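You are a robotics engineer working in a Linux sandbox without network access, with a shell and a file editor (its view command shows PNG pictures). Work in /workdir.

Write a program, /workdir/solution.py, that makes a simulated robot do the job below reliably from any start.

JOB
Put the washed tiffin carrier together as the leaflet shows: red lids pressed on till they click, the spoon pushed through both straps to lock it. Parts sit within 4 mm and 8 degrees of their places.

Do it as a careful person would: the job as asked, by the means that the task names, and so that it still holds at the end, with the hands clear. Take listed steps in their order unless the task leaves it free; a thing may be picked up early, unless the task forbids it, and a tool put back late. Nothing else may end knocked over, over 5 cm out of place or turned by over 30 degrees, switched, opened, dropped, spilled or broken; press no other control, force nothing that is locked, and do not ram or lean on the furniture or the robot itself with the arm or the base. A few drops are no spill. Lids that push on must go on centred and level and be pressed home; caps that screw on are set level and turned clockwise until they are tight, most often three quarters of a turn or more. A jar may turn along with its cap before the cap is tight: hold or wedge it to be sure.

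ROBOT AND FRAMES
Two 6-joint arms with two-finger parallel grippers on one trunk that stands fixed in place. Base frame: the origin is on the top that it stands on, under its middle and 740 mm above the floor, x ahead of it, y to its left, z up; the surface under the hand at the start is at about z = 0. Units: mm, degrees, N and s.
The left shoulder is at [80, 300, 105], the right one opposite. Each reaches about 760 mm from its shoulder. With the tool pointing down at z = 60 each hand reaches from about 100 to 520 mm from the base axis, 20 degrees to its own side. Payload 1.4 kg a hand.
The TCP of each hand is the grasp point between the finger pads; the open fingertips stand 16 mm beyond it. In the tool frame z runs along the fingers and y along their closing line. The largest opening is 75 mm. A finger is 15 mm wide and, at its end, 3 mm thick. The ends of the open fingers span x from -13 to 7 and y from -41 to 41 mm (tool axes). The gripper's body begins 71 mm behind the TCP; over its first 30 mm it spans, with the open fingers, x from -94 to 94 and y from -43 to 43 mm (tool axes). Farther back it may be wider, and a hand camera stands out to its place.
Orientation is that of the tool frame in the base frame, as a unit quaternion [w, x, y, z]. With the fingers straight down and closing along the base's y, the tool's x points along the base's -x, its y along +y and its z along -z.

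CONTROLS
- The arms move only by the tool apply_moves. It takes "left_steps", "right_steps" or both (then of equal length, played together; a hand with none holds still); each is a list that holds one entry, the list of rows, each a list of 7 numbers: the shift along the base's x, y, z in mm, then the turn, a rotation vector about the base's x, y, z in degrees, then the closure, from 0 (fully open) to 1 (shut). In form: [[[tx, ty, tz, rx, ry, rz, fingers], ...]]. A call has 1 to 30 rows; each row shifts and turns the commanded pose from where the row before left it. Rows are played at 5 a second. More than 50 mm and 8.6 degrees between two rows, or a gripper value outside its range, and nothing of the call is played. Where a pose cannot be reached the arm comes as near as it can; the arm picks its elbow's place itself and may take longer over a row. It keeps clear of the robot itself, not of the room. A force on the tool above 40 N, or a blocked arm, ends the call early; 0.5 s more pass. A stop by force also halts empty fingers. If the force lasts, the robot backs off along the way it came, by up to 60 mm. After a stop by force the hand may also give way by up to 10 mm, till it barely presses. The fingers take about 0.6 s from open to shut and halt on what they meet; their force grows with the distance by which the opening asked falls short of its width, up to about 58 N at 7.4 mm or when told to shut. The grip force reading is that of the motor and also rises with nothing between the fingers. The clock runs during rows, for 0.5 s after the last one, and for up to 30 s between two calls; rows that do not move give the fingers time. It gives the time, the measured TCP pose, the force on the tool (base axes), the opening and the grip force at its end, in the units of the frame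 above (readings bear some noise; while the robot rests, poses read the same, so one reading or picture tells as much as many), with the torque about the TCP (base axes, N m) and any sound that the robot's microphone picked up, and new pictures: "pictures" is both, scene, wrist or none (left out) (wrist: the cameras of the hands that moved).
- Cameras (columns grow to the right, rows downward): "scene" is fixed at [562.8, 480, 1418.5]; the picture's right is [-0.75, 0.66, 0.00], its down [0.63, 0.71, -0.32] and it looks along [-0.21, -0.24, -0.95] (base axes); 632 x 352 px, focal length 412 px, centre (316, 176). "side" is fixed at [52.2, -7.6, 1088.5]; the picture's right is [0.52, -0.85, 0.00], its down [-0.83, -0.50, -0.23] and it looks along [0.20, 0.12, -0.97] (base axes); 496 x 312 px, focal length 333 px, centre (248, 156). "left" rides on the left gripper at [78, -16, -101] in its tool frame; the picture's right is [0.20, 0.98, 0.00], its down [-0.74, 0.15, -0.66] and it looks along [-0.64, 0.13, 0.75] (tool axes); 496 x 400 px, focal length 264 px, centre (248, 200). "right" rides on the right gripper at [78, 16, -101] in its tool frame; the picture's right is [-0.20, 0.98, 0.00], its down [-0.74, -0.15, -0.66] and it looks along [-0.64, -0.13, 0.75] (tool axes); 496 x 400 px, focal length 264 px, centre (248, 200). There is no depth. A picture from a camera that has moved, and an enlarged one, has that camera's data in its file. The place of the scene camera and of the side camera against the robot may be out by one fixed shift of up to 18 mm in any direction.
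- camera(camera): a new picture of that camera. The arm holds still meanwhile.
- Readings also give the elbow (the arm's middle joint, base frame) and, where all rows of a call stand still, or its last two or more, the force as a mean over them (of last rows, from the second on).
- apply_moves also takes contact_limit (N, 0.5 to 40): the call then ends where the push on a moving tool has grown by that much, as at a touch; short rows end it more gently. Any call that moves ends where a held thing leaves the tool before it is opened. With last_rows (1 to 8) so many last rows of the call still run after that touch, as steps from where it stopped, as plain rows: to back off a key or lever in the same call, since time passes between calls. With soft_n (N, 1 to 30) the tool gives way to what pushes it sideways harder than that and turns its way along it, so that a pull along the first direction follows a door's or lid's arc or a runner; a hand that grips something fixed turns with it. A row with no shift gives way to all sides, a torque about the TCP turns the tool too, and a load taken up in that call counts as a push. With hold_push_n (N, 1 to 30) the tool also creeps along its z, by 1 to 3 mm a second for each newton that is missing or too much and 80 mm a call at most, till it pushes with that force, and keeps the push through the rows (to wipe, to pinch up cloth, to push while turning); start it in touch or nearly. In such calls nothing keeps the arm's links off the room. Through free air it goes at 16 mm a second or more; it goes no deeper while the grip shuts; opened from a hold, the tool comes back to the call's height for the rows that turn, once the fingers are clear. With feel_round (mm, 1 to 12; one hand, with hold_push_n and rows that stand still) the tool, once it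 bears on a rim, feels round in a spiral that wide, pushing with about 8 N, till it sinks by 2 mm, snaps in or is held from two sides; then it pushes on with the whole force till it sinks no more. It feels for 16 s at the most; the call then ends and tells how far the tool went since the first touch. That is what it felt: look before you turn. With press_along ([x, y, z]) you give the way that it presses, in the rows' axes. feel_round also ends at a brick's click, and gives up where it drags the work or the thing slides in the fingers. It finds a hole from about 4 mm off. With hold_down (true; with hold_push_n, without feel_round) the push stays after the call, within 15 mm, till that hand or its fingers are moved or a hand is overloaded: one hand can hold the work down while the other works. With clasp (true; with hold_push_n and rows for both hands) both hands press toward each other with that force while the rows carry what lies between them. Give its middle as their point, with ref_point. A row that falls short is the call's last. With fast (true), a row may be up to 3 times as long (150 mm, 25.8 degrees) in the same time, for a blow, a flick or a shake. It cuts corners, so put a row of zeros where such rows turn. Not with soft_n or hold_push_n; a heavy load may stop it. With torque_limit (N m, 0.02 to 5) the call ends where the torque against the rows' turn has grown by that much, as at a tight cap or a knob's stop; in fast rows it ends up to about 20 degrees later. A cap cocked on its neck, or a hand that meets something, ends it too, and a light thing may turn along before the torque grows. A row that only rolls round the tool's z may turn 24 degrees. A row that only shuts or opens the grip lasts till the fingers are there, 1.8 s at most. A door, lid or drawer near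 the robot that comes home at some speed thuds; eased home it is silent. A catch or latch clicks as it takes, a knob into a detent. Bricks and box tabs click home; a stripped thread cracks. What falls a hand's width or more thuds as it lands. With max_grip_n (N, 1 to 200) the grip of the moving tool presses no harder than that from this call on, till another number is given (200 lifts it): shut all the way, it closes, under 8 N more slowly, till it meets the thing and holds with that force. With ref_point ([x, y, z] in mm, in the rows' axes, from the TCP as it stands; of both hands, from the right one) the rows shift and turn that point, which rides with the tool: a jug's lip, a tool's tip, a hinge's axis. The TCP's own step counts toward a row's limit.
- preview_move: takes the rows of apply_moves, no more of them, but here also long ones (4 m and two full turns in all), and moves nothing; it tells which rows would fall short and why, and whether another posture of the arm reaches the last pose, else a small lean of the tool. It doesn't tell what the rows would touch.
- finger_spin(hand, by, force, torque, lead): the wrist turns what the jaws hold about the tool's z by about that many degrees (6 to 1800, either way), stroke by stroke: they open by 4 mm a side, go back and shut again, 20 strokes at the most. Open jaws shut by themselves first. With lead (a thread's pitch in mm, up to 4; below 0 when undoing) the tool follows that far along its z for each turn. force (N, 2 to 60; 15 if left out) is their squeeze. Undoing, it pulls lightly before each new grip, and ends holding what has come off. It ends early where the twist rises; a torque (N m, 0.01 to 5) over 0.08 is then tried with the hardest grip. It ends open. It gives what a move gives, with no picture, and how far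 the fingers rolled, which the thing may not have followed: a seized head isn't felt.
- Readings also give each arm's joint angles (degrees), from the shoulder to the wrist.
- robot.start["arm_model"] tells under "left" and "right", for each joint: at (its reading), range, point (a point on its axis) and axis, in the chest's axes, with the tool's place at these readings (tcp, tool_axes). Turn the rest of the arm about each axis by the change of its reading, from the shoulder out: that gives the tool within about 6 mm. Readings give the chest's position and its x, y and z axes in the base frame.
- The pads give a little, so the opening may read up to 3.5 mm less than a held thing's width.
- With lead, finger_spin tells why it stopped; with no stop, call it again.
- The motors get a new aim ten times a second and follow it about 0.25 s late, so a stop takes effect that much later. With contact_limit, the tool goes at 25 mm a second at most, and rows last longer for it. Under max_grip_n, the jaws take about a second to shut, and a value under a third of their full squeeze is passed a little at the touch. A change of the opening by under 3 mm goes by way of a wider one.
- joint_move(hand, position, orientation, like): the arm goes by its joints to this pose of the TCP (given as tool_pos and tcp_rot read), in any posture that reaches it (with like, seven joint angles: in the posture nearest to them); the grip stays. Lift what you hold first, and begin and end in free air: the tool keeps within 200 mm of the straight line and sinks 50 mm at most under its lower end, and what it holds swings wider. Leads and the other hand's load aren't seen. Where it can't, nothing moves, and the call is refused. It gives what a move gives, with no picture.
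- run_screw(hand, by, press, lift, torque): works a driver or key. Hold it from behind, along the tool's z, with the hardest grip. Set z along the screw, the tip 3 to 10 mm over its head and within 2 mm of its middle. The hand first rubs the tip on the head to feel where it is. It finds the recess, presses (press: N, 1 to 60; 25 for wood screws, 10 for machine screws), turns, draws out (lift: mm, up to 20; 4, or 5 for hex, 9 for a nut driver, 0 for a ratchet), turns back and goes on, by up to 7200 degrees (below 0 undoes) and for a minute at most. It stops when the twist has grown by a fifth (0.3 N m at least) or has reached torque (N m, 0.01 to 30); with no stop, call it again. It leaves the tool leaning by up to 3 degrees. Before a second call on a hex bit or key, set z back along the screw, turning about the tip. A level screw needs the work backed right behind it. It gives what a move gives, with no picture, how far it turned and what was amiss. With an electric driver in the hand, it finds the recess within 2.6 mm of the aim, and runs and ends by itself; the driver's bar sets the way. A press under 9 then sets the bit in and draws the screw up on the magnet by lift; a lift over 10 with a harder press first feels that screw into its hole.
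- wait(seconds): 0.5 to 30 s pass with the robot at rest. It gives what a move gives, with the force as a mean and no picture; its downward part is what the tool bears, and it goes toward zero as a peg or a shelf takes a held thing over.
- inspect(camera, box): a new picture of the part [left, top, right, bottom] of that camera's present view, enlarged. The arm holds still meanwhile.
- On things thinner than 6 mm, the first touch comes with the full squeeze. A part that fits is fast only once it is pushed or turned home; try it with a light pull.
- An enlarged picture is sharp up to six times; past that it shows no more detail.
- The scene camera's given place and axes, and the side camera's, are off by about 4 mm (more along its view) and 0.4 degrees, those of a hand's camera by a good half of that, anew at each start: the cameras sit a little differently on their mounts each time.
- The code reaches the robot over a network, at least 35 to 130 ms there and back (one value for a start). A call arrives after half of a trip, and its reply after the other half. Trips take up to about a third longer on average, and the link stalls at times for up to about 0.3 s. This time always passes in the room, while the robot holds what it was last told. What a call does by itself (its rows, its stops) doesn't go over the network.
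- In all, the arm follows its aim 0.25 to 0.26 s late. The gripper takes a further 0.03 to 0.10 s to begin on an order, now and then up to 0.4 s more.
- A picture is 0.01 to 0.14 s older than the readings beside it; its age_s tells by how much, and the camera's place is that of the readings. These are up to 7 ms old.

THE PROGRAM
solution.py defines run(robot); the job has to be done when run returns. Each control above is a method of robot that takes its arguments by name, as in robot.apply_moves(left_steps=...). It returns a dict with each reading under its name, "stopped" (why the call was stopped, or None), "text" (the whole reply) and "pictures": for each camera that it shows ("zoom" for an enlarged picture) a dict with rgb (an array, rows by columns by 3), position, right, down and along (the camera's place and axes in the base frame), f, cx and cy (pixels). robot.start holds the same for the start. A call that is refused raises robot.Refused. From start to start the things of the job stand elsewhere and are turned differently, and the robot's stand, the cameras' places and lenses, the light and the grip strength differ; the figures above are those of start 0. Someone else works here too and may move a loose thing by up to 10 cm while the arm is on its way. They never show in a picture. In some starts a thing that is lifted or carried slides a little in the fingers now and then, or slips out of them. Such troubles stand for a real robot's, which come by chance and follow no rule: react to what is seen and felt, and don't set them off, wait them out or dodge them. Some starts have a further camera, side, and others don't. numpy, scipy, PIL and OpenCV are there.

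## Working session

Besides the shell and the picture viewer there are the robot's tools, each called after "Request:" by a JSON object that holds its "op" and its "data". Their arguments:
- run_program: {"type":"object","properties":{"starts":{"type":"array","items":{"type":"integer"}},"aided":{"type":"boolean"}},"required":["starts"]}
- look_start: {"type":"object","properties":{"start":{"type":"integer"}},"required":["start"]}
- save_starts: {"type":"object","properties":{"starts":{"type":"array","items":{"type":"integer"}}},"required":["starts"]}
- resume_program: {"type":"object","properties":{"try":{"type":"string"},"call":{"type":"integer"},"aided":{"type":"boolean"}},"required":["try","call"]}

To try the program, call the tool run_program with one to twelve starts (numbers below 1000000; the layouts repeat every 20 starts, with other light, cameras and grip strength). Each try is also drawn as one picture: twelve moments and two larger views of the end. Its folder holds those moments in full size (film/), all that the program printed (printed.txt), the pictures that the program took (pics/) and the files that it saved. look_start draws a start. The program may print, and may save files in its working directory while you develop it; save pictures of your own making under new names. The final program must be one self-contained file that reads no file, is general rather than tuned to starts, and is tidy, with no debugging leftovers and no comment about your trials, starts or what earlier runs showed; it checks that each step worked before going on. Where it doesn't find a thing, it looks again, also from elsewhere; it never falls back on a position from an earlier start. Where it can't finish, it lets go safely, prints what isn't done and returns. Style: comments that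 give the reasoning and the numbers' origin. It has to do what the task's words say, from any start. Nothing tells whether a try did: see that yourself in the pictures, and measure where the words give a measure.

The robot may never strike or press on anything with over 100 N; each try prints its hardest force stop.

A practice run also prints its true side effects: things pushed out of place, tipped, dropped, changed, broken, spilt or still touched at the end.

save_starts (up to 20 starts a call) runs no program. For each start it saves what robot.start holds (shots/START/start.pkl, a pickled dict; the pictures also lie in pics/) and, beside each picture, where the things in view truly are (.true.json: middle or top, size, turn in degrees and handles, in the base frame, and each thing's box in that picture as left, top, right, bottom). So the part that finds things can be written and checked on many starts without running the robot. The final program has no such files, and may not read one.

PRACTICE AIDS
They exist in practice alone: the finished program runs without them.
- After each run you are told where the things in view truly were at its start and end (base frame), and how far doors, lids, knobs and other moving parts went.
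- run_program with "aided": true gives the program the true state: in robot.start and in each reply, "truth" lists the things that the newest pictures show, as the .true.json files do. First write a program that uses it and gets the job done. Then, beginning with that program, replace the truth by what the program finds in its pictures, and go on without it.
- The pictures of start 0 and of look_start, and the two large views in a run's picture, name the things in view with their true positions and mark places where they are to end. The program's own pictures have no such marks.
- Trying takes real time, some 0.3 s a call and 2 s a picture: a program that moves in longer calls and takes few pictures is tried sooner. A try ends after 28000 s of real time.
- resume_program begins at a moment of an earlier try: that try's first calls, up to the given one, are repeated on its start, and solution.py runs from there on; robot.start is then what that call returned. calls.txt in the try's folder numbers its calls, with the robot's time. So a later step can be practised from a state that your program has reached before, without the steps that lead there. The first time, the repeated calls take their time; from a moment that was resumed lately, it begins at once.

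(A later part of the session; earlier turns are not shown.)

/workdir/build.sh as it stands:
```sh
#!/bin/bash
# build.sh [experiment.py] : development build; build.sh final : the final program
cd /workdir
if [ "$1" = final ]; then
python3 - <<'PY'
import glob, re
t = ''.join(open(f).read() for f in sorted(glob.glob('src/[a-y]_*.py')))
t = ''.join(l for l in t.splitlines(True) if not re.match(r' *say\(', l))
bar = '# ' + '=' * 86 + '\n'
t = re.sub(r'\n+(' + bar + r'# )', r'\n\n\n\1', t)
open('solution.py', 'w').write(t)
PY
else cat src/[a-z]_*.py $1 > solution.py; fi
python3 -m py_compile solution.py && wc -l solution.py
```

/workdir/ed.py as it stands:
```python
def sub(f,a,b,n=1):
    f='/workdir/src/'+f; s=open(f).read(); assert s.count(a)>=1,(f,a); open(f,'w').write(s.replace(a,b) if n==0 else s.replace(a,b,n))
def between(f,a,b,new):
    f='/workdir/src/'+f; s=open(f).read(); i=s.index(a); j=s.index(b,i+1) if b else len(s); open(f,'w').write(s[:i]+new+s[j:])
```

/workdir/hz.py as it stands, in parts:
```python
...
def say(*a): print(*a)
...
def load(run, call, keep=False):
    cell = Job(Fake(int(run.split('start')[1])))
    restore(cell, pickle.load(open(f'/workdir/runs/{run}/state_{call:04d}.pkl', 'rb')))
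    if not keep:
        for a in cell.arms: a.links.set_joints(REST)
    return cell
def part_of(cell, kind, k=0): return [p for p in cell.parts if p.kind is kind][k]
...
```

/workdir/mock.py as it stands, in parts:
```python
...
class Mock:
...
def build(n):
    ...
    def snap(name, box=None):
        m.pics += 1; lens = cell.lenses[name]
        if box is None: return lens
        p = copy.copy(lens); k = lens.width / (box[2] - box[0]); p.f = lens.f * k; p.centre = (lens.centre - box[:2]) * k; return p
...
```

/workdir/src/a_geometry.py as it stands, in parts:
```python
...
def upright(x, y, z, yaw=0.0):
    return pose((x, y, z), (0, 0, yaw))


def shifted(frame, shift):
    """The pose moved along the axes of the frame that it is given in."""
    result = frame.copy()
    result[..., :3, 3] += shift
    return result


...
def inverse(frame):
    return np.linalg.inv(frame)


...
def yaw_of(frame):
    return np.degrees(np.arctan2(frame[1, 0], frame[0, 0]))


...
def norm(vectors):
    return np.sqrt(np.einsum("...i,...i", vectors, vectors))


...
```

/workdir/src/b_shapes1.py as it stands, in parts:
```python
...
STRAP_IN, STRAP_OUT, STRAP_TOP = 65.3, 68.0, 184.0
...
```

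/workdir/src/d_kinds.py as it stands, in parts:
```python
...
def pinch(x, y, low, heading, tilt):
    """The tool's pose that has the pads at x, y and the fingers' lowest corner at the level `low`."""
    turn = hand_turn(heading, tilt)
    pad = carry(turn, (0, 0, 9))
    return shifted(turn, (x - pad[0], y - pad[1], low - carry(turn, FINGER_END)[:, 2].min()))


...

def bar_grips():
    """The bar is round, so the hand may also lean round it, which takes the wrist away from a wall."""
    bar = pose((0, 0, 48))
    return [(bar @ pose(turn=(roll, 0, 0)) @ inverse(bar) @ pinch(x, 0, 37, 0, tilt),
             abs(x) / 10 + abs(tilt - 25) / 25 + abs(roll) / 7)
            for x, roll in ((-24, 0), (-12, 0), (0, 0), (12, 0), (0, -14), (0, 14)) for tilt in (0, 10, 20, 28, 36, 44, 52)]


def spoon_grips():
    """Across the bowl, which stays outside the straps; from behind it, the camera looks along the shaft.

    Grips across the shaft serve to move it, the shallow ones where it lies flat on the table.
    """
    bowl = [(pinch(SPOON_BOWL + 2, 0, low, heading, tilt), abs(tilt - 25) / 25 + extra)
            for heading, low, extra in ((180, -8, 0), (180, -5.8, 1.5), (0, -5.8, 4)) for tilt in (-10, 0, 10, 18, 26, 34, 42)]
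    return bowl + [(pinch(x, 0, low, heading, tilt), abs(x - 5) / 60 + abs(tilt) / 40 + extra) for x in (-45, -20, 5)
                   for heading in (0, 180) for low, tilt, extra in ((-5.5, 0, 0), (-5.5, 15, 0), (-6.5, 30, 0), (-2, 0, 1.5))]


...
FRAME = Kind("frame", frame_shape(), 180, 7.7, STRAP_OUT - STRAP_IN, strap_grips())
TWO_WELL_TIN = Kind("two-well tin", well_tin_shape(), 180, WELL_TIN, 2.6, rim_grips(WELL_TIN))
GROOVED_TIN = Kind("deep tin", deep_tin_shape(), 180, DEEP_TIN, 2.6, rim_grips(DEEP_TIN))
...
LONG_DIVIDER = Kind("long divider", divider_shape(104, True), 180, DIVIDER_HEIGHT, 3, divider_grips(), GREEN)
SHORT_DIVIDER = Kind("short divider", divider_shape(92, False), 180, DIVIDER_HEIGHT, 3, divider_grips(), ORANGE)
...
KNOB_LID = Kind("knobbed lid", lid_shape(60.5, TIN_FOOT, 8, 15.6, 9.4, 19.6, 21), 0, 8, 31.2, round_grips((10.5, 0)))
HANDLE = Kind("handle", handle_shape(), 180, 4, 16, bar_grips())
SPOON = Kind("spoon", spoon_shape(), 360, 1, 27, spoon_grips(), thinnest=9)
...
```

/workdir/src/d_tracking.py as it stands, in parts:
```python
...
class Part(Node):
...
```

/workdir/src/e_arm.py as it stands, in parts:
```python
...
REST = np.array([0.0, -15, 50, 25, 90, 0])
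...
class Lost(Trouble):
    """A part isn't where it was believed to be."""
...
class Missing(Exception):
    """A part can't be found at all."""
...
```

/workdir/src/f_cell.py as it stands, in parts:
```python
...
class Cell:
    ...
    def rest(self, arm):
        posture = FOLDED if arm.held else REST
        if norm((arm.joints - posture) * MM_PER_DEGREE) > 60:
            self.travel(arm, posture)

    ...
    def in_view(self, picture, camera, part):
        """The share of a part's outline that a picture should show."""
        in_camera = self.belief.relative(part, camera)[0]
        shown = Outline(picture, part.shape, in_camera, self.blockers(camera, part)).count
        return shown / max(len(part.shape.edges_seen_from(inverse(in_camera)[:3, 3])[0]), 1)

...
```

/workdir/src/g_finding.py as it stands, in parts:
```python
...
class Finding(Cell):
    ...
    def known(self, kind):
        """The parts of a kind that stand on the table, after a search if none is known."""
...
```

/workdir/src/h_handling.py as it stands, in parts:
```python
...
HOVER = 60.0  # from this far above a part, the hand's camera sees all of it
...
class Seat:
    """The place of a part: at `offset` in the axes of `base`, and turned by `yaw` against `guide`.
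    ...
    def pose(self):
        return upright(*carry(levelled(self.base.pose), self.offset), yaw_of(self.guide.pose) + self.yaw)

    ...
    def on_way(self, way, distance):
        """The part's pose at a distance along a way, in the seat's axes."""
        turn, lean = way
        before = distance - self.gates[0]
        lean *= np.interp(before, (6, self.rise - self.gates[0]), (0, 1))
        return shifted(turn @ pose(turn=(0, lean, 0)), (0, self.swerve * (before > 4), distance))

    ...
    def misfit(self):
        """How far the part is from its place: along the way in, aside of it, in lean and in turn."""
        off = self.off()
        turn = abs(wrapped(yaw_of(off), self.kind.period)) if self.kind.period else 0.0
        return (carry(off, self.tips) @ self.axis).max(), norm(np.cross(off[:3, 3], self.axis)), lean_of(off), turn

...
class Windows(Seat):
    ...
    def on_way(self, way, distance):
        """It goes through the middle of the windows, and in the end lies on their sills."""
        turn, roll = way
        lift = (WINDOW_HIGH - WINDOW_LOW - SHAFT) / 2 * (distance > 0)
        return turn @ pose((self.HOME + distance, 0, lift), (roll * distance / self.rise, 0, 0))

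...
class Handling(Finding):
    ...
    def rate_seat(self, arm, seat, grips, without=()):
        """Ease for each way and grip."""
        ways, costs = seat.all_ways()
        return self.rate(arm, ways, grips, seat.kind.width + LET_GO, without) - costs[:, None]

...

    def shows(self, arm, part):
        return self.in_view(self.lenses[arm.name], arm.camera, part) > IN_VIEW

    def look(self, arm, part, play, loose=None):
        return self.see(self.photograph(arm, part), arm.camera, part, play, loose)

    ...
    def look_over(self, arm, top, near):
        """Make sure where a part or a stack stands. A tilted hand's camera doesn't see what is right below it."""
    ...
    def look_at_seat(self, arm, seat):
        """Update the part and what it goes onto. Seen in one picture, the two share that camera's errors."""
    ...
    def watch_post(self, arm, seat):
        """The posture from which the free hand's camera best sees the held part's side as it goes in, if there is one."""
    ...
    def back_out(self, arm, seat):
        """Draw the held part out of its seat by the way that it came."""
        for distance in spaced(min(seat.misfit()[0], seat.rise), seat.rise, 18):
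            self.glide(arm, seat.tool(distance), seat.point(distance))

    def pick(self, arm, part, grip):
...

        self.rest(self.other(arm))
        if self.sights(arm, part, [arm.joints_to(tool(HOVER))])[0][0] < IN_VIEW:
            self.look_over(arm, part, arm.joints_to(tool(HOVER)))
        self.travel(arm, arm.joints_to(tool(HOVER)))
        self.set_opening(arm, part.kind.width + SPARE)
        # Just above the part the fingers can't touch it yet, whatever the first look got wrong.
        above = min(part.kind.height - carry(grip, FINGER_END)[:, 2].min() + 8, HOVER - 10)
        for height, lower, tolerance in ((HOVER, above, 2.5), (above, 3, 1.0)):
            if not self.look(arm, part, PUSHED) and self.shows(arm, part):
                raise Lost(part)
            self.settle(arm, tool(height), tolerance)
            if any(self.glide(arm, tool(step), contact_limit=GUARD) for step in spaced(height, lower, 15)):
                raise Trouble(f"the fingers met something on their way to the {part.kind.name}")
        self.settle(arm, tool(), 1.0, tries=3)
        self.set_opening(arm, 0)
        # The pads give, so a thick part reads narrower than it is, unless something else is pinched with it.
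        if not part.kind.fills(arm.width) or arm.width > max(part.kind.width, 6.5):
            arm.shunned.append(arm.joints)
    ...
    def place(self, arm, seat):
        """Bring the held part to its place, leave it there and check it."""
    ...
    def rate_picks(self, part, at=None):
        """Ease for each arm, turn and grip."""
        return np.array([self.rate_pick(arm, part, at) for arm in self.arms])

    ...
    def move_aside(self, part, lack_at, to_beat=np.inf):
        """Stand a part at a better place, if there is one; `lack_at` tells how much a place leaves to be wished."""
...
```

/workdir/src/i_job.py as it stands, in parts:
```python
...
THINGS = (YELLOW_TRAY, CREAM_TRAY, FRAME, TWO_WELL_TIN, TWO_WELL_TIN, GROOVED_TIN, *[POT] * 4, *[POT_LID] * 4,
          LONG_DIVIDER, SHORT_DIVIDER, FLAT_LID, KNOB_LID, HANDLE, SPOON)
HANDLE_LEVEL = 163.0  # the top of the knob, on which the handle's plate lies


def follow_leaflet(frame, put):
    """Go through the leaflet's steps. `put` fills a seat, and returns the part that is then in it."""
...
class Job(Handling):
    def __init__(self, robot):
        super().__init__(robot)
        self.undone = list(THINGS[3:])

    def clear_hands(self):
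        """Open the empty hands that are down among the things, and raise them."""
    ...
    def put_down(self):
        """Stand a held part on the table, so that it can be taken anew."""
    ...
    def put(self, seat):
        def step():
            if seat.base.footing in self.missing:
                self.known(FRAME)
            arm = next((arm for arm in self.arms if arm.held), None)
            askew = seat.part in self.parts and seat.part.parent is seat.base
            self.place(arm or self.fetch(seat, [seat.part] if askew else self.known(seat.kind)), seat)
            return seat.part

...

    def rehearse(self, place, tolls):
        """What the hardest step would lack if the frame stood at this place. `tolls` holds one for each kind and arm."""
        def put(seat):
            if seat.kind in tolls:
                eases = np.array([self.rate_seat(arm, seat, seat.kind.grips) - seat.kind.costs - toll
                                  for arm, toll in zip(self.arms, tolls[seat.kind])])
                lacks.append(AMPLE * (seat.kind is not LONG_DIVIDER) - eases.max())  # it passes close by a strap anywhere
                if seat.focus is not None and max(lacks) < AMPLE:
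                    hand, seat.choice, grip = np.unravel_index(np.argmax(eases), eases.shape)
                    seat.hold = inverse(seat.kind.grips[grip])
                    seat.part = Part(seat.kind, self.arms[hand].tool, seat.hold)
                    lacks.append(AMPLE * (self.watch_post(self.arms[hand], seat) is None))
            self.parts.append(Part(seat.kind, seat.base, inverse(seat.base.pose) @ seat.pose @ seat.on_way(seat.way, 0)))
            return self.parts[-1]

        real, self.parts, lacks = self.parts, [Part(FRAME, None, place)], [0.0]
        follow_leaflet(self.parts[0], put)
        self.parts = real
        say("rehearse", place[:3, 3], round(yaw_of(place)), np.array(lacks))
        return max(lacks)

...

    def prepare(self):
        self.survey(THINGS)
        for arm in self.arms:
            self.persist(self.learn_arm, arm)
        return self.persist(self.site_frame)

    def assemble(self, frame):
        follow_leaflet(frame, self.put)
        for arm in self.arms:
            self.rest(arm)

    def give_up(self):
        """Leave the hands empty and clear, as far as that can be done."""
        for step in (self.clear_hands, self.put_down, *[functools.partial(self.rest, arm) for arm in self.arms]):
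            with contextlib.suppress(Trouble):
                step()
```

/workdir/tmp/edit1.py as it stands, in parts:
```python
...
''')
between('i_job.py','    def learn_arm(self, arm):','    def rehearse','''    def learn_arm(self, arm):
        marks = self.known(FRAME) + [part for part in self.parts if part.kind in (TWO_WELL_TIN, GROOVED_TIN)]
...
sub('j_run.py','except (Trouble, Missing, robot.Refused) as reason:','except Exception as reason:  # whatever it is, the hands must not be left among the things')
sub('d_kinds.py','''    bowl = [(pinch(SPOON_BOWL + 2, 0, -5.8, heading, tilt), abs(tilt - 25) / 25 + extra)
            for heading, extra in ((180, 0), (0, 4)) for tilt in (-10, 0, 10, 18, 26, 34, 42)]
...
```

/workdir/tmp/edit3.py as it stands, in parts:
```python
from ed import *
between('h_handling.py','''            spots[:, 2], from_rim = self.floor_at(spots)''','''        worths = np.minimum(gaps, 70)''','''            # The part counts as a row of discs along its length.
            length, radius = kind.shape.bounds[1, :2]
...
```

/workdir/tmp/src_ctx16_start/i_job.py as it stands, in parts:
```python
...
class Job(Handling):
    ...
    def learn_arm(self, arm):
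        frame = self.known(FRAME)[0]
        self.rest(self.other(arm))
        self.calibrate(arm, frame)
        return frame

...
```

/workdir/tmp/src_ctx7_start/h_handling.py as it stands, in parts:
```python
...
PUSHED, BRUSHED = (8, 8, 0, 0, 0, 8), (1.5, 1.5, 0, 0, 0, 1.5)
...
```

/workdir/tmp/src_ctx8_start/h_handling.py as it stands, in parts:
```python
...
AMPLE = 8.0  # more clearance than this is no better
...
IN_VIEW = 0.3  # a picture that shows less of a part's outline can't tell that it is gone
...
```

```bash
cd /workdir; export OMP_NUM_THREADS=1 PYTHONPATH=/workdir:$PYTHONPATH; cp -r src tmp/src_run038; python3 - <<'EOF'
from ed import *
between('d_kinds.py', 'def bar_grips():', 'def spoon_grips():', '''def bar_grips():
    """The bar is round, so the hand may also lean round it, which takes the wrist away from a wall or an arm's foot."""
    bar, holds = pose((0, 0, 48)), [(-24, 0), (-12, 0), (0, 0), (12, 0), (0, -14), (0, 14), (-12, -26), (-12, 26)]
    return [(bar @ pose(turn=(roll, 0, 0)) @ inverse(bar) @ pinch(x, 0, 37, 0, tilt),
             abs(x) / 10 + abs(tilt - 25) / 25 + (roll / 10) ** 2)
            for x, roll in holds for tilt in (0, 10, 20, 28, 36, 44, 52)]


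''')
sub('h_handling.py', '''    def shows(self, arm, part):
        return self.in_view(self.lenses[arm.name], arm.camera, part) > IN_VIEW
''', '''    def shows(self, arm, part, share=IN_VIEW):
        return self.in_view(self.lenses[arm.name], arm.camera, part) > share
''')
sub('h_handling.py', '''        for height, lower, tolerance in ((HOVER, above, 2.5), (above, 3, 1.0)):
            if not self.look(arm, part, PUSHED) and self.shows(arm, part):
''', '''        share = IN_VIEW / 3 if part.kind is FRAME else IN_VIEW  # of the frame only a strap's top shows, but that is enough
        for height, lower, tolerance in ((HOVER, above, 2.5), (above, 3, 1.0)):
            if not self.look(arm, part, PUSHED) and self.shows(arm, part, share):
''')
sub('i_job.py', '''HANDLE_LEVEL = 163.0  # the top of the knob, on which the handle's plate lies
''', '''HANDLE_LEVEL = 163.0  # the top of the knob, on which the handle's plate lies
LEEWAY = 12.0  # the frame may be pushed this far in the course of the work, and an arm's reach be misjudged as much
''')
sub('i_job.py', '''        self.undone = list(THINGS[3:])
''', '''        self.undone = list(THINGS[3:])
        self.site = None  # where the frame stood when its place was found good
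''')
sub('i_job.py', '''            if seat.base.footing in self.missing:
                self.known(FRAME)
''', '''            frame = self.known(FRAME)[0]
            if norm(frame.place - self.site) > LEEWAY and not any(part.parent is frame for part in self.parts):
                self.site_frame()
''')
between('i_job.py', '    def rehearse(self, place, tolls):', '    def prepare(self):', '''    def rehearse(self, place, tolls, watched):
        """What the hardest step would lack if the frame stood at this place. `tolls` holds one for each kind and arm."""
        def put(seat):
            if seat.kind in tolls:
                eases = np.array([self.rate_seat(arm, seat, seat.kind.grips) - seat.kind.costs - toll
                                  for arm, toll in zip(self.arms, tolls[seat.kind])])
                lacks.append(AMPLE * (seat.kind is not LONG_DIVIDER) - eases.max())  # it passes close by a strap anywhere
                if watched and seat.focus is not None and max(lacks) < AMPLE:
                    hand, seat.choice, grip = np.unravel_index(np.argmax(eases), eases.shape)
                    seat.hold = inverse(seat.kind.grips[grip])
                    seat.part = Part(seat.kind, self.arms[hand].tool, seat.hold)
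                    lacks.append(AMPLE * (self.watch_post(self.arms[hand], seat) is None))
            self.parts.append(Part(seat.kind, seat.base, inverse(seat.base.pose) @ seat.pose @ seat.on_way(seat.way, 0)))
            return self.parts[-1]

        real, self.parts, lacks = self.parts, [Part(FRAME, None, place)], [0.0]
        follow_leaflet(self.parts[0], put)
        self.parts = real
        say("rehearse", place[:3, 3], round(yaw_of(place)), np.array(lacks))
        return max(lacks)

    def site_frame(self):
        """Leave the frame where it stands, unless a later step would be hard or out of reach there."""
        def lack_at(place):
            """An arm's reach ends abruptly, so the steps also have to be possible a little to each side."""
            lack = self.rehearse(place, tolls, True)
            for shift in LEEWAY * np.vstack([np.eye(2, 3), -np.eye(2, 3)]):
                if lack < AMPLE:
                    lack = max(lack, min(self.rehearse(shifted(place, shift), tolls, False) - AMPLE / 2, AMPLE))
            return lack

        self.put_down()
        frame, tolls = self.known(FRAME)[0], {}
        self.look_over(self.arms[int(frame.place[1] < 0)], frame, REST)
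        # Small parts are easily passed from hand to hand; for a large one there may be no room on the table.
        for kind in (TWO_WELL_TIN, GROOVED_TIN, KNOB_LID, LONG_DIVIDER, SHORT_DIVIDER, HANDLE, SPOON):
            takes = self.rate_picks(self.known(kind)[0]).max(axis=(1, 2)) > 0
            tolls[kind] = np.where(takes, 0, 6 if kind.circle else 0.5)
        lack = lack_at(frame.pose)
        if lack > AMPLE / 2:
            self.move_aside(frame, lack_at, lack - 1.5)
        self.site = frame.place.copy()
        return frame

''')
EOF
grep -n "def between" -A8 ed.py; sed -n '/^def bar_grips/,/^def spoon_grips/p' src/d_kinds.py; grep -n "def prepare" -B6 -A3 src/i_job.py
cat > tmp/site2.py <<'EOF'
from hz import *
import sys, time, hz
for run in sys.argv[1:]:
    st = sorted(glob.glob(f'runs/{run}/state_*'))[0]
    cell = load(run, int(st[-8:-4])); frame = part_of(cell, FRAME); L = []
    hz.say = lambda *a: L.append(round(float(a[3].max()), 1)) if a[0] == 'rehearse' else None
    cell.look_over = lambda *a: None; cell.pick = lambda *a: None; out = []
    cell.place = lambda arm, seat: out.append((seat.pose[:2, 3].round(), round(yaw_of(seat.pose))))
    cell.known = lambda kind: [p for p in cell.everything if p.kind is kind]
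    t = time.process_time(); cell.site_frame()
    print(run, frame.place[:2].round(), round(yaw_of(frame.pose)), L[:5], len(L), '->', out, L[-5:] if out else '', 'cpu', round(time.process_time() - t), flush=True)
EOF
(python3 tmp/site2.py 036_start103 036_start105 036_start106 036_start107 036_start90 033_start80 033_start81 033_start82 033_start83 033_start84 > tmp/s1.txt 2>&1 &  python3 tmp/site2.py 036_start91 036_start92 036_start94 036_start97 036_start99 033_start88 033_start89 032_start73 032_start75 032_start76 032_start78 > tmp/s2.txt 2>&1; wait); cat tmp/s1.txt tmp/s2.txt
```

```text
3:def between(f,a,b,new):
4-    f='/workdir/src/'+f; s=open(f).read(); i=s.index(a); j=s.index(b,i+1) if b else len(s); open(f,'w').write(s[:i]+new+s[j:])
def bar_grips():
    """The bar is round, so the hand may also lean round it, which takes the wrist away from a wall or an arm's foot."""
    bar, holds = pose((0, 0, 48)), [(-24, 0), (-12, 0), (0, 0), (12, 0), (0, -14), (0, 14), (-12, -26), (-12, 26)]
    return [(bar @ pose(turn=(roll, 0, 0)) @ inverse(bar) @ pinch(x, 0, 37, 0, tilt),
             abs(x) / 10 + abs(tilt - 25) / 25 + (roll / 10) ** 2)
            for x, roll in holds for tilt in (0, 10, 20, 28, 36, 44, 52)]


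def spoon_grips():
152-        lack = lack_at(frame.pose)
153-        if lack > AMPLE / 2:
154-            self.move_aside(frame, lack_at, lack - 1.5)
155-        self.site = frame.place.copy()
156-        return frame
157-
158:    def prepare(self):
159-        self.survey(THINGS)
160-        for arm in self.arms:
161-            self.persist(self.learn_arm, arm)
036_start103 [230. 152.] 3 [4.5, 7.3, 3.6, 3.3, 7.3] 26 -> [(array([250., 160.]), 90)] [0.3, 0.3, 3.6, 3.6, 0.3] cpu 30
036_start105 [306. 151.] 175 [10.5, 0.3, 0.3, 0.3, 0.3] 6 -> [(array([290., 140.]), 90)] [0.3, 0.3, 0.3, 0.3, 0.3] cpu 8
036_start106 [350. 150.] 90 [0.4, 0.4, 0.4, 0.4, 0.4] 5 -> []  cpu 5
036_start107 [284.   2.] 91 [3.3, 1.6, 0.0, 5.5, 6.4] 5 -> []  cpu 7
036_start90 [351. 151.] 90 [0.3, 0.3, 0.3, 0.3, 0.3] 5 -> []  cpu 6
033_start80 [348. 149.] 90 [2.3, 2.3, 2.3, 2.3, 2.3] 5 -> []  cpu 6
033_start81 [350. 148.] 90 [0.4, 0.4, 0.4, 0.4, 0.4] 5 -> []  cpu 6
033_start82 [352. 149.] 90 [0.3, 0.3, 0.3, 0.3, 0.3] 5 -> []  cpu 5
Traceback (most recent call last):
  File "/workdir/tmp/site2.py", line 4, in <module>
    st = sorted(glob.glob(f'runs/{run}/state_*'))[0]
         ~~~~~~~~~~~~~~~~~~~~~~~~~~~~~~~~~~~~~~~~^^^
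IndexError: list index out of range
036_start91 [350. 150.] 90 [0.3, 0.3, 0.3, 0.3, 0.3] 5 -> []  cpu 6
036_start92 [390. 145.] 1 [9.6, 0.3, 0.3, 0.3, 0.3] 6 -> [(array([270., 140.]), 90)] [0.3, 0.3, 0.3, 0.3, 0.3] cpu 8
036_start94 [335. 146.] 87 [0.3, 0.3, 0.3, 0.3, 0.3] 5 -> []  cpu 6
036_start97 [302.   0.] 90 [0.0, 0.0, 0.0, 0.0, 0.0] 5 -> []  cpu 7
036_start99 [302.  -0.] 90 [0.0, 0.0, 0.0, 0.0, 0.0] 5 -> []  cpu 7
033_start88 [315. 132.] 89 [0.3, 0.3, 0.3, 0.3, 0.3] 5 -> []  cpu 5
033_start89 [302.   1.] 90 [0.0, 0.0, 0.0, 0.0, 0.0] 5 -> []  cpu 8
032_start73 [350. 148.] 90 [0.3, 0.3, 0.3, 0.3, 0.3] 5 -> []  cpu 6
032_start75 [353. 149.] 90 [0.4, 0.4, 0.4, 0.4, 0.4] 5 -> []  cpu 6
032_start76 [273.   9.] 90 [3.1, 2.7, 1.3, 5.9, 1.4] 5 -> []  cpu 7
032_start78 [348. 148.] 90 [0.3, 0.3, 0.3, 0.3, 0.3] 5 -> []  cpu 5
```

```bash
cd /workdir; export OMP_NUM_THREADS=1 PYTHONPATH=/workdir:$PYTHONPATH; python3 - <<'EOF'
from ed import *
sub('i_job.py', '''            frame = self.known(FRAME)[0]
            if norm(frame.place - self.site) > LEEWAY and not any(part.parent is frame for part in self.parts):
                self.site_frame()
''', '''            frame = seat.base.footing
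            if frame in self.missing:
                self.known(FRAME)
            moved = frame.parent is not None or norm(frame.place - self.site) > LEEWAY
            if moved and not any(part.parent is frame for part in self.parts):
                self.site_frame()  # while it is empty, it can still be carried to a better place
''')
sub('i_job.py', '''        self.look_over(self.arms[int(frame.place[1] < 0)], frame, REST)
''', '''        looker = self.arms[int(frame.place[1] < 0)]
        self.look_over(looker, frame, REST)  # a fixed camera's find may be off by more than the leeway
        self.rest(looker)
''')
EOF
cat > tmp/mock2.py <<'EOF'
from mock import *
hz.save_state = lambda c: None
def quiet(*a):
    t = ' '.join(str(round(x, 1) if isinstance(x, float) else x) for x in a)
    if t.startswith(('TROUBLE', 'move', 'fetch handle')): print('  ', t[:170])
hz.say = quiet
mode = sys.argv[1]
cell, m = build(3 if mode == 'late' else 0)
frame = cell.prepare(); plain = cell.place; done = []
def place(arm, seat):
    if not done and seat.kind is (TWO_WELL_TIN if mode == 'early' else HANDLE if 0 else GROOVED_TIN) and seat.base is not cell.room:
        done.append(1); frame.local = upright(*((230, 150) if mode == 'early' else (167, 134)), 0, 5); raise Lost(frame)
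    return plain(arm, seat)
cell.place = place
try: cell.assemble(frame); print(mode, 'DONE', frame.place.round(), STATE['n'])
except Trouble as e: print(mode, 'FAILED', e)
EOF
(python3 tmp/mock2.py early > tmp/s1.txt 2>&1 & python3 tmp/mock2.py late > tmp/s2.txt 2>&1; wait); cat tmp/s1.txt tmp/s2.txt
cat > e15.py <<'EOF'
def run(robot):
    cell = Job(Spy(robot))
    try:
        frame = cell.prepare()
        HANDLE.costs[:] = np.where(HANDLE.costs > 7, HANDLE.costs - 7, 40)
        seat = Seat(HANDLE, frame, (0, 0, HANDLE_LEVEL), (STRAP_TOP - HANDLE_LEVEL,), 1.6, 35, early=3)
        plain = cell.let_go
        def let_go(arm, s):
            if s is not seat: return plain(arm, s)
            cell.look_at_seat(arm, s); say('AT SEAT', s.misfit()); cell.snap('scene'); cell.back_out(arm, s); cell.put_down(); raise Missing('test over')
        cell.let_go = let_go
        cell.put(seat)
    except Exception: say(traceback.format_exc()); print(traceback.format_exc()[-100:]); cell.give_up()
EOF
./build.sh e15.py
```

```text
Amiss: the frame isn't where it was.
   TROUBLE the frame isn't where it was
   REFIND frame
   move frame left 0.3 [250. 140.   0.] 90.0 4
   move short divider right 0.0 [330. -20.   4.] 90.0 0
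   move pot right 0.0 [350.   0.   4.] 0.0 0
   move pot right 0.0 [350.   0.   4.] 0.0 0
   move red lid right 0.0 [350.   0.   4.] 0.0 0
   move red lid right 0.0 [350.   0.   4.] 0.0 0
   fetch handle right lack 0.0 seat [10.92 11.24] [ 340. -287.    4.] tilt 44.0 [-6.25  0.   53.37]
early DONE [250. 140.   0.] 979
   move frame left 0.5 [250. 160.   0.] 90.0 4
Amiss: the frame isn't where it was.
   TROUBLE the frame isn't where it was
   REFIND frame
Amiss: the deep tin sits badly in the hand.
   TROUBLE the deep tin sits badly in the hand
   move long divider right 0.0 [330. -20.   4.] 90.0 0
   move pot right 0.0 [350.   0.   4.] 0.0 0
   move red lid right 0.0 [350.   0.   4.] 0.0 0
   move red lid right 0.0 [350.   0.   4.] 0.0 0
   fetch handle right lack 1.0 seat [3.92 8.96] [ 336. -362.    0.] tilt 26.0 [12.   -2.19 52.49]
   move spoon right 0.0 [255. -15.  11.] 180.0 1
late DONE [167. 134.   0.] 997
3007 solution.py
```

Request:
{"op": "run_program", "data": {"starts": [123,105]}}

```text
start 123: the program ran to its end; ended at 278 s after 183 calls; force stops 0; side effects: none; picture: runs/039_start123/film.png
truly, at the start (base frame, mm): tiffin frame middle [229.0, 152.0, 92.0], turned 3.0 degrees; two-well tin middle [290.0, 330.0, 28.0], turned -50.0 degrees; pickle pot middle [579.0, -146.0, 15.0], turned -58.0 degrees; pickle pot middle [586.0, -272.0, 15.0], turned 15.0 degrees; two-well tin middle [290.0, 490.0, 28.0], turned -50.0 degrees; pickle pot middle [57.0, -89.0, 15.0], turned 162.0 degrees; pickle pot middle [494.0, -279.0, 19.0], turned 7.0 degrees; deep grooved tin middle [450.0, 330.0, 33.0], turned -50.0 degrees; long divider middle [495.0, -180.0, 18.0], turned -90.0 degrees; short divider middle [445.0, -180.0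, 18.0], turned -90.0 degrees; flat inner lid middle [468.0, -25.0, 11.0], turned -90.0 degrees; black-knobbed lid middle [450.0, 490.0, 15.0], turned -90.0 degrees; carrying handle middle [336.0, -362.0, 28.0], turned 169.0 degrees; locking spoon middle [235.0, -90.0, 14.0], turned -90.0 degrees; pickle pot lid middle [475.0, 125.0, 5.0], turned 172.0 degrees; pickle pot lid middle [319.0, 24.0, 9.0], turned 104.0 degrees
truly, at the end (base frame, mm): tiffin frame middle [252.0, 157.0, 92.0], turned 91.0 degrees; two-well tin middle [290.0, 330.0, 28.0], turned -50.0 degrees; pickle pot middle [579.0, -146.0, 15.0], turned -58.0 degrees; pickle pot middle [586.0, -272.0, 15.0], turned 15.0 degrees; two-well tin middle [290.0, 490.0, 28.0], turned -50.0 degrees; pickle pot middle [57.0, -89.0, 15.0], turned 162.0 degrees; pickle pot middle [494.0, -279.0, 19.0], turned 7.0 degrees; deep grooved tin middle [450.0, 330.0, 33.0], turned -50.0 degrees; long divider middle [495.0, -180.0, 18.0], turned -90.0 degrees; short divider middle [445.0, -180.0, 18.0], turned -90.0 degrees; flat inner lid middle [468.0, -25.0, 11.0], turned -90.0 degrees; black-knobbed lid middle [450.0, 490.0, 15.0], turned -90.0 degrees; carrying handle middle [152.0, 3.0, 28.0], turned -91.0 degrees; locking spoon middle [235.0, -90.0, 14.0], turned -90.0 degrees; pickle pot lid middle [475.0, 125.0, 5.0], turned 172.0 degrees; pickle pot lid middle [319.0, 24.0, 9.0], turned 104.0 degrees
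Amiss: the frame isn't where it was.
                                           ^^^^^^^^^^^^^^^^^^^^^^^^^^
<run_path>.Missing: test over

start 105: the program ran to its end; ended at 233 s after 159 calls; force stops 0; side effects: none; picture: runs/039_start105/film.png
truly, at the start (base frame, mm): tiffin frame middle [304.0, 150.0, 92.0], turned -5.0 degrees; two-well tin middle [290.0, 330.0, 28.0], turned -50.0 degrees; pickle pot middle [379.0, -168.0, 19.0], turned 105.0 degrees; pickle pot middle [236.0, -242.0, 19.0], turned -33.0 degrees; two-well tin middle [290.0, 490.0, 28.0], turned -50.0 degrees; pickle pot middle [258.0, -382.0, 15.0], turned 10.0 degrees; pickle pot middle [452.0, -45.0, 19.0], turned -56.0 degrees; deep grooved tin middle [467.0, 315.0, 33.0], turned 94.0 degrees; long divider middle [495.0, -180.0, 18.0], turned -90.0 degrees; short divider middle [445.0, -180.0, 18.0], turned -90.0 degrees; flat inner lid middle [591.0, -148.0, 7.0], turned -85.0 degrees; black-knobbed lid middle [450.0, 490.0, 15.0], turned -90.0 degrees; carrying handle middle [364.0, -271.0, 32.0], turned -176.0 degrees; locking spoon middle [235.0, -90.0, 14.0], turned -90.0 degrees; pickle pot lid middle [161.0, 53.0, 5.0], turned -97.0 degrees; pickle pot lid middle [442.0, 97.0, 5.0], turned 167.0 degrees
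truly, at the end (base frame, mm): tiffin frame middle [289.0, 143.0, 92.0], turned -90.0 degrees; two-well tin middle [290.0, 330.0, 28.0], turned -50.0 degrees; pickle pot middle [379.0, -168.0, 19.0], turned 105.0 degrees; pickle pot middle [236.0, -242.0, 19.0], turned -33.0 degrees; two-well tin middle [290.0, 490.0, 28.0], turned -50.0 degrees; pickle pot middle [258.0, -382.0, 15.0], turned 10.0 degrees; pickle pot middle [452.0, -45.0, 19.0], turned -56.0 degrees; deep grooved tin middle [467.0, 315.0, 33.0], turned 94.0 degrees; long divider middle [495.0, -180.0, 18.0], turned -90.0 degrees; short divider middle [445.0, -180.0, 18.0], turned -90.0 degrees; flat inner lid middle [591.0, -148.0, 7.0], turned -85.0 degrees; black-knobbed lid middle [450.0, 490.0, 15.0], turned -90.0 degrees; carrying handle middle [349.0, -38.0, 32.0], turned -120.0 degrees; locking spoon middle [235.0, -90.0, 14.0], turned -90.0 degrees; pickle pot lid middle [161.0, 53.0, 5.0], turned -97.0 degrees; pickle pot lid middle [442.0, 97.0, 5.0], turned 167.0 degrees
                                           ^^^^^^^^^^^^^^^^^^^^^^^^^^
<run_path>.Missing: test over
```

```bash
cd /workdir; for r in 123 105; do echo == $r; grep -vE "glide|watch|found|^ |Traceback" runs/039_start$r/log.txt | sed -n '/rehearse/,$p' | grep -vE "see .* (two-well|deep|pot|red|flat|knob|long|short|spoon)" | cut -c1-135; grep -B4 -m1 rehearse runs/039_start$r/log.txt | grep see | cut -c1-130; done
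```

```text
== 123
[59 106s] rehearse [291.43 139.92   0.03] 4 [ 0.   -3.2  -3.45  0.26  0.   -1.64  0.   -4.   -3.8  -3.06 11.29]
[59 106s] rehearse [210. 140.   0.] 90 [ 0.    2.8  -2.3   0.26  0.   -1.64  0.   -4.   -3.8  -3.24 -2.    0.  ]
[59 106s] rehearse [222. 140.   0.] 90 [ 0.    2.8  -3.38  0.26 -1.64 -4.   -3.8  -3.24 -2.  ]
[59 106s] rehearse [210. 152.   0.] 90 [ 0.    3.6  -2.3   0.26 -1.64 -4.   -3.8  -3.24 -2.  ]
[59 106s] rehearse [198. 140.   0.] 90 [ 0.    2.8  -2.3   0.26 -1.64 -4.   -3.8  -3.24 -2.  ]
[59 106s] rehearse [210. 128.   0.] 90 [ 0.    2.8  -3.38 -0.24 -1.64 -4.   -3.8  -3.5  -2.  ]
[59 106s] rehearse [230. 140.   0.] 90 [ 0.    2.8  -3.38  0.26  0.   -1.64  0.   -4.   -3.8  -3.24 -2.    0.  ]
[59 106s] rehearse [242. 140.   0.] 90 [ 0.   -1.15 -3.38  0.26 -1.64 -4.   -3.8  -3.24 -2.  ]
[59 106s] rehearse [230. 152.   0.] 90 [ 0.    3.6  -2.3   0.26 -1.64 -4.   -3.8  -3.24 -2.  ]
[59 106s] rehearse [218. 140.   0.] 90 [ 0.    2.8  -2.3   0.26 -1.64 -4.   -3.8  -3.24 -2.  ]
[59 106s] rehearse [230. 128.   0.] 90 [ 0.    1.93 -3.38  0.26 -1.64 -4.   -3.8  -3.24 -2.  ]
[59 106s] rehearse [210. 160.   0.] 90 [ 0.    3.6  -2.3   0.26  0.   -1.64  0.   -4.   -3.8  -3.24 -2.    8.  ]
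[59 106s] rehearse [230. 160.   0.] 90 [ 0.    3.6  -2.3   0.26  0.   -1.64  0.   -4.   -3.8  -3.24 -2.    0.  ]
[59 106s] rehearse [242. 160.   0.] 90 [ 0.    3.6  -2.3   0.26 -1.64 -4.   -3.8  -3.24 -2.  ]
[59 106s] rehearse [230. 172.   0.] 90 [ 0.    3.6   3.6   0.26 -1.64 -4.   -3.8  -2.95 -2.  ]
[59 106s] rehearse [218. 160.   0.] 90 [ 0.    3.6  -2.3   0.26 -1.64 -4.   -3.8  -3.24 -2.  ]
[59 106s] rehearse [230. 148.   0.] 90 [ 0.    3.6  -2.3   0.26 -1.64 -4.   -3.8  -3.24 -2.  ]
[59 106s] rehearse [250. 160.   0.] 90 [ 0.   -0.82 -3.2   0.26  0.   -1.64  0.   -4.   -3.8  -3.24 -2.    0.  ]
[59 106s] rehearse [262. 160.   0.] 90 [ 0.   -3.2  -3.2   0.26 -1.64 -4.   -3.8  -2.92 -2.  ]
[59 106s] rehearse [250. 172.   0.] 90 [ 0.    3.6  -3.2   0.26 -1.64 -4.   -3.8  -2.92 -2.  ]
[59 106s] rehearse [238. 160.   0.] 90 [ 0.    3.6  -2.3   0.26 -1.64 -4.   -3.8  -3.24 -2.  ]
[59 106s] rehearse [250. 148.   0.] 90 [ 0.   -1.71 -3.2   0.26 -1.64 -4.   -3.8  -3.24 -2.  ]
[59 106s] move frame left 0.2574541872206476 [250. 160.   0.] 89.99999999999999 4
[59 106s] PICK left frame
[63 138s]   see 63 frame: OK 0.86/4/360 [ 1.5  0.3  1.1 -0.4  0.   0.2] sd [1.9 1.9 1.3]
[67 141s]   see 67 frame: OK 0.85/1/411 0.84/1/411 [-0.6 -0.   0.3 -0.1  0.1 -0.1] sd [0.8 0.8 0.7]
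[76 151s]    width 2.7
[76 151s] PLACE left frame
[78 152s]   see 78 frame: OK 0.89/0/461 [ 0.6  0.4  0.4 -0.  -0.2  0. ] sd [5.  5.6 2.3]
[78 152s]    way 0 0 12.0
[81 160s]   see 81 frame: OK 0.82/1/462 0.83/0/461 [ 0.   0.   0.3 -0.   0.  -0. ] sd [0.3 0.7 0.4]
[92 170s]   see 92 frame: OK 0.84/0/462 0.84/0/461 [-0.   0.1  0.1  0.   0.   0. ] sd [0.3 0.7 0.3]
[109 185s]   see 109 frame: OK 0.84/2/345 0.83/0/345 [-1.8 -2.5  0.7 -0.1 -0.2  0.6] sd [3.5 3.5 1. ]
[109 185s]    after True [0.1  2.42 0.11 0.52]
[109 185s] PUT handle cpu 47 MB 249
[109 185s] fetch handle right lack 0.0 seat [10.92 10.6 ] [ 334.77 -363.82    0.  ] tilt 43.352865601373026 [17.29 -2.66 53.45]
[109 185s] PICK right handle
[114 196s]   see 114 handle: OK 0.90/3/202 [-6.9  0.2 -0.9 -0.1  0.5  0.2] sd [4.2 3.4 2.3]
[120 202s]   see 120 handle: OK 0.91/2/255 [-0.1  0.8  0.3  0.4 -0.2  0.1] sd [1.6 1.2 1.3]
[132 214s]    width 14.8
[132 214s] PLACE right handle
[134 215s]   see 134 handle: OK 0.79/3/288 0.81/1/286 [ 2.2  0.   1.3  0.7  0.2 -0.1] sd [2.5 1.6 1.5]
[134 215s]    way 1 0 12.0
[138 226s]   see 138 frame: OK 0.82/3/595 0.83/2/598 [-0.5 -0.3  0.6  0.3 -0.2  0.6] sd [2.3 2.3 1.3]
[138 226s]    way 1 0 12.0
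[141 231s]   see 141 handle: OK 0.82/0/286 0.81/0/285 [ 0.3 -0.1  0.1 -0.  -0.   0. ] sd [0.6 0.2 0.4]
[145 234s]   see 145 handle: OK 0.80/0/287 0.79/0/285 [ 0.1 -0.   0.  -0.   0.  -0. ] sd [0.5 0.2 0.3]
[154 242s]   see 154 handle: OK 0.79/0/264 0.79/0/264 [-0. -0. -0.  0.  0.  0.] sd [0.4 0.2 0.3]
[154 242s]   see 154 frame: OK 0.92/1/142 [-0.6  0.9  0.8 -0.1  0.1 -0.1] sd [2.  2.  1.3]
[154 242s] AT SEAT (np.float64(2.311195420824106), np.float64(1.025789528875004), np.float64(0.07536475224263138), np.float64(0.0241362
[157 245s] PLACE right handle
[159 246s]   see 159 handle: OK 0.79/0/287 0.78/0/287 [ 0.1 -0.   0.  -0.  -0.  -0. ] sd [0.4 0.1 0.2]
[159 246s]    way 1 0 12.0
[162 252s]   see 162 handle: OK 0.76/1/287 0.76/0/287 [ 0.   0.2  0.   0.  -0.  -0. ] sd [0.4 0.1 0.2]
[168 259s]   see 168 handle: OK 0.75/3/289 0.78/0/288 [ 0.1  0.2  0.1  0.  -0.  -0.1] sd [0.4 0.1 0.2]
[179 269s]   see 179 handle: OK 0.94/5/177 [-4.6  2.  -0.5 -0.4  0.1 -1. ] sd [3.1 3.  1.5]
[179 269s]    after True [-0.04  3.71  0.17  0.84]
<run_path>.Missing: test over

[58 102s]   see 58 frame: OK 0.86/8/624 [-0.5 -3.1  3.7 -0.8  0.7  0.1] sd [4.2 3.5 2.2]
== 105
[44 91s] rehearse [304.22 150.41   0.03] 175 [ 0.   -3.2  -3.4   0.25  0.   -1.64  0.   -4.   -3.8  -3.38 11.4 ]
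[44 91s] rehearse [290. 140.   0.] 90 [ 0.   -3.2  -3.38  0.26  0.   -1.64  0.   -4.   -3.8  -2.92 -2.    0.  ]
[44 91s] rehearse [302. 140.   0.] 90 [ 0.   -3.2  -3.38  0.26 -1.64 -4.   -3.8  -2.92 -2.  ]
[44 91s] rehearse [290. 152.   0.] 90 [ 0.   -3.2  -3.2   0.26 -1.64 -4.   -3.8  -2.92 -2.  ]
[44 91s] rehearse [278. 140.   0.] 90 [ 0.   -3.2  -3.38  0.26 -1.64 -4.   -3.8  -3.24 -2.  ]
[44 91s] rehearse [290. 128.   0.] 90 [ 0.   -3.2  -3.38  0.26 -1.64 -4.   -3.8  -3.24 -2.  ]
[44 91s] move frame right 0.25745418722056235 [290. 140.   0.] 89.99999999999999 0
[44 91s] PICK right frame
[47 104s]   see 47 frame: OK 0.79/0/634 0.79/0/632 [-0.7 -0.1  0.4 -0.1  0.1  0. ] sd [1.7 1.5 1.3]
[51 108s]   see 51 frame: OK 0.73/6/92 [-2.5 -1.6  2.9 -0.2  0.2  0. ] sd [2.6 2.4 1.6]
[56 112s]   see 56 frame: OK 0.81/1/101 [-0.4  1.1 -0.5  0.  -0.1  0.2] sd [2.  2.3 1.4]
[62 120s]    width 3.0
[62 120s] PLACE right frame
[64 121s]   see 64 frame: OK 0.76/3/97 [-1.6 -6.7  0.  -2.1  0.4  0.4] sd [7.  5.6 3.4]
[64 121s]    way 0 0 12.0
[92 153s]   see 92 frame: OK 0.85/2/496 [ 3.2  3.8  0.3 -0.1 -0.2 -0.3] sd [3.5 3.7 1.4]
[92 153s]    after True [0.03 3.73 0.06 0.34]
[92 153s] PUT handle cpu 26 MB 248
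[92 153s] fetch handle right lack 0.0 seat [10.92 10.6 ] [ 369.94 -272.22    4.  ] tilt 43.352865601373026 [-17.29   2.66  53.45]
[92 153s] PICK right handle
[96 160s]   see 96 handle: OK 0.91/3/203 [-1.1 -3.2 -1.4 -0.2 -0.  -0.6] sd [3.5 2.6 2. ]
[102 165s]   see 102 handle: OK 0.88/1/256 [ 0.2  0.1 -0.2 -0.3  0.1  0.1] sd [1.6 1.1 1.3]
[111 175s]    width 15.0
[111 175s] PLACE right handle
[113 176s]   see 113 handle: OK 0.77/4/296 0.77/1/293 [-2.2  1.2  1.7  0.4 -0.1  0.1] sd [2.4 1.6 1.4]
[113 176s]    way 0 0 12.0
[116 184s]   see 116 frame: OK 0.85/4/589 [ 0.1 -1.9  0.3  0.2 -0.1  0.6] sd [1.8 1.8 1.1]
[116 184s]    way 0 0 12.0
[119 188s]   see 119 handle: OK 0.74/13/298 0.82/1/294 [ 0.2 -0.9 -0.3 -0.5  0.2 -0.1] sd [0.6 0.2 0.4]
[123 192s]   see 123 handle: OK 0.77/16/296 0.81/0/295 [-0.9 -0.5 -0.5 -0.2  0.6 -0.3] sd [0.5 0.2 0.3]
[130 198s]   see 130 handle: OK 0.81/3/277 0.81/0/276 [-0.2 -0.3 -0.2 -0.1  0.2 -0.1] sd [0.4 0.2 0.3]
[130 198s]   see 130 frame: OK 0.83/0/150 [ 0.5 -0.5  0.5 -0.2 -0.1 -0.1] sd [2.  2.  1.2]
[130 198s] AT SEAT (np.float64(3.12893764013009), np.float64(0.918035804229895), np.float64(0.16944422742383217), np.float64(0.52496829
[133 200s] PLACE right handle
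[135 202s]   see 135 handle: OK 0.77/4/295 0.78/0/297 [-0.3 -0.3 -0.1 -0.1  0.  -0.1] sd [0.4 0.1 0.2]
[135 202s]    way 0 0 12.0
[138 208s]   see 138 handle: OK 0.75/1/294 0.77/0/293 [-0.1 -0.1 -0.  -0.1 -0.   0. ] sd [0.4 0.1 0.2]
[144 214s]   see 144 handle: OK 0.83/1/295 0.84/0/295 [-0.2 -0.1 -0.1 -0.   0.1 -0.1] sd [0.4 0.1 0.2]
[155 225s]   see 155 handle: OK 0.89/3/180 [ 3.  -1.  -1.   0.4 -0.1 -0.4] sd [3.  2.9 1.4]
[155 225s]    after True [-0.08  2.37  0.16  0.29]
<run_path>.Missing: test over

[39 75s]   see 39 pot: OK 0.89/2/189 [ 2.6 -1.1  0.8 -0.2  0.1  0.5] sd [2.9 2.3 1.1]
[43 86s]   see 43 frame: OK 0.86/6/554 [ 3.4  3.6  4.2  0.7 -0.1 -0.3] sd [4.6 3.7 1.9]
```

```bash
cd /workdir; export OMP_NUM_THREADS=1 PYTHONPATH=/workdir:$PYTHONPATH; (python3 mock.py 5 18 > tmp/s1.txt 2>&1 & python3 mock.py 12 7 > tmp/s2.txt 2>&1; wait); grep -hE "DONE|FAILED|Error|TROUBLE|move frame" tmp/s1.txt tmp/s2.txt; ./build.sh final; python3 tmp/lint.py | head -4; awk 'length>130 {print FNR": "length}' solution.py; diff tmp/solution_run038.py solution.py; cp solution.py tmp/solution_run040.py
```

```text
   move frame right 0.3 [290. 140.   0.] 90.0 0
   TROUBLE the frame isn't where it was
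   move frame right 0.3 [290. 140.   0.] 90.0 0
   TROUBLE the frame isn't where it was
   move frame right 0.3 [290. 140.   0.] 90.0 0
   TROUBLE the frame isn't where it was
   move frame right 0.3 [290. 140.   0.] 90.0 0
   TROUBLE the frame isn't where it was
   move frame right 0.3 [290. 140.   0.] 90.0 0
   TROUBLE the frame isn't where it was
   move frame right 0.3 [290. 140.   0.] 90.0 0
   TROUBLE the frame isn't where it was
   move frame right 0.3 [290. 140.   0.] 90.0 0
   TROUBLE the frame isn't where it was
   move frame right 0.3 [290. 140.   0.] 90.0 0
   TROUBLE the frame isn't where it was
   move frame right 0.3 [290. 140.   0.] 90.0 0
   TROUBLE the frame isn't where it was
   move frame right 0.3 [290. 140.   0.] 90.0 0
   TROUBLE the frame isn't where it was
   move frame right 0.3 [290. 140.   0.] 90.0 0
   TROUBLE the frame isn't where it was
   move frame right 0.3 [290. 140.   0.] 90.0 0
   TROUBLE the frame isn't where it was
5 FAILED the frame isn't where it was calls 149 pics 44 robot s 372 cpu 114
18 DONE calls 842 pics 203 robot s 1073 cpu 46
12 DONE calls 943 pics 219 robot s 1206 cpu 52
7 DONE calls 828 pics 196 robot s 1096 cpu 52
2904 solution.py
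unused def run
unused arg point distance 2124
unused arg shows_slips own_camera 2136
undefined []
925,926c925,926
<     """The bar is round, so the hand may also lean round it, which takes the wrist away from a wall."""
<     bar = pose((0, 0, 48))
---
>     """The bar is round, so the hand may also lean round it, which takes the wrist away from a wall or an arm's foot."""
>     bar, holds = pose((0, 0, 48)), [(-24, 0), (-12, 0), (0, 0), (12, 0), (0, -14), (0, 14), (-12, -26), (-12, 26)]
928,929c928,929
<              abs(x) / 10 + abs(tilt - 25) / 25 + abs(roll) / 7)
<             for x, roll in ((-24, 0), (-12, 0), (0, 0), (12, 0), (0, -14), (0, 14)) for tilt in (0, 10, 20, 28, 36, 44, 52)]
---
>              abs(x) / 10 + abs(tilt - 25) / 25 + (roll / 10) ** 2)
>             for x, roll in holds for tilt in (0, 10, 20, 28, 36, 44, 52)]
2290,2291c2290,2291
<     def shows(self, arm, part):
<         return self.in_view(self.lenses[arm.name], arm.camera, part) > IN_VIEW
---
>     def shows(self, arm, part, share=IN_VIEW):
>         return self.in_view(self.lenses[arm.name], arm.camera, part) > share
2400a2401
>         share = IN_VIEW / 3 if part.kind is FRAME else IN_VIEW  # of the frame only a strap's top shows, but that is enough
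2402c2403
<             if not self.look(arm, part, PUSHED) and self.shows(arm, part):
---
>             if not self.look(arm, part, PUSHED) and self.shows(arm, part, share):
2725a2727
> LEEWAY = 12.0  # the frame may be pushed this far in the course of the work, and an arm's reach be misjudged as much
2759a2762
>         self.site = None  # where the frame stood when its place was found good
2809c2812,2813
<             if seat.base.footing in self.missing:
---
>             frame = seat.base.footing
>             if frame in self.missing:
2810a2815,2817
>             moved = frame.parent is not None or norm(frame.place - self.site) > LEEWAY
>             if moved and not any(part.parent is frame for part in self.parts):
>                 self.site_frame()  # while it is empty, it can still be carried to a better place
2827c2834
<     def rehearse(self, place, tolls):
---
>     def rehearse(self, place, tolls, watched):
2834c2841
<                 if seat.focus is not None and max(lacks) < AMPLE:
---
>                 if watched and seat.focus is not None and max(lacks) < AMPLE:
2848a2856,2863
>         def lack_at(place):
>             """An arm's reach ends abruptly, so the steps also have to be possible a little to each side."""
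>             lack = self.rehearse(place, tolls, True)
>             for shift in LEEWAY * np.vstack([np.eye(2, 3), -np.eye(2, 3)]):
>                 if lack < AMPLE:
>                     lack = max(lack, min(self.rehearse(shifted(place, shift), tolls, False) - AMPLE / 2, AMPLE))
>             return lack
> 
2850a2866,2868
>         looker = self.arms[int(frame.place[1] < 0)]
>         self.look_over(looker, frame, REST)  # a fixed camera's find may be off by more than the leeway
>         self.rest(looker)
2855c2873
<         lack = self.rehearse(frame.pose, tolls)
---
>         lack = lack_at(frame.pose)
2857c2875,2876
<             self.move_aside(frame, lambda place: self.rehearse(place, tolls), lack - 1.5)
---
>             self.move_aside(frame, lack_at, lack - 1.5)
>         self.site = frame.place.copy()
```

```bash
cd /workdir; export OMP_NUM_THREADS=1 PYTHONPATH=/workdir:$PYTHONPATH; cp tmp/src_run038/h_handling.py src/h_handling.py; (python3 mock.py 5 > tmp/s1.txt 2>&1 & python3 mock.py 3 > tmp/s2.txt 2>&1; wait); grep -hE "DONE|FAILED|Error|TROUBLE|move frame" tmp/s1.txt tmp/s2.txt; ./build.sh final; python3 tmp/lint.py | head -4; diff tmp/solution_run038.py solution.py | grep -c '^[<>]'; cp solution.py tmp/solution_run040.py
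```

```text
   move frame right 0.3 [290. 140.   0.] 90.0 0
5 DONE calls 940 pics 222 robot s 1206 cpu 53
   move frame left 0.5 [250. 160.   0.] 90.0 4
3 DONE calls 926 pics 216 robot s 1167 cpu 65
2903 solution.py
unused def run
unused arg point distance 2124
unused arg shows_slips own_camera 2136
undefined []
36
```

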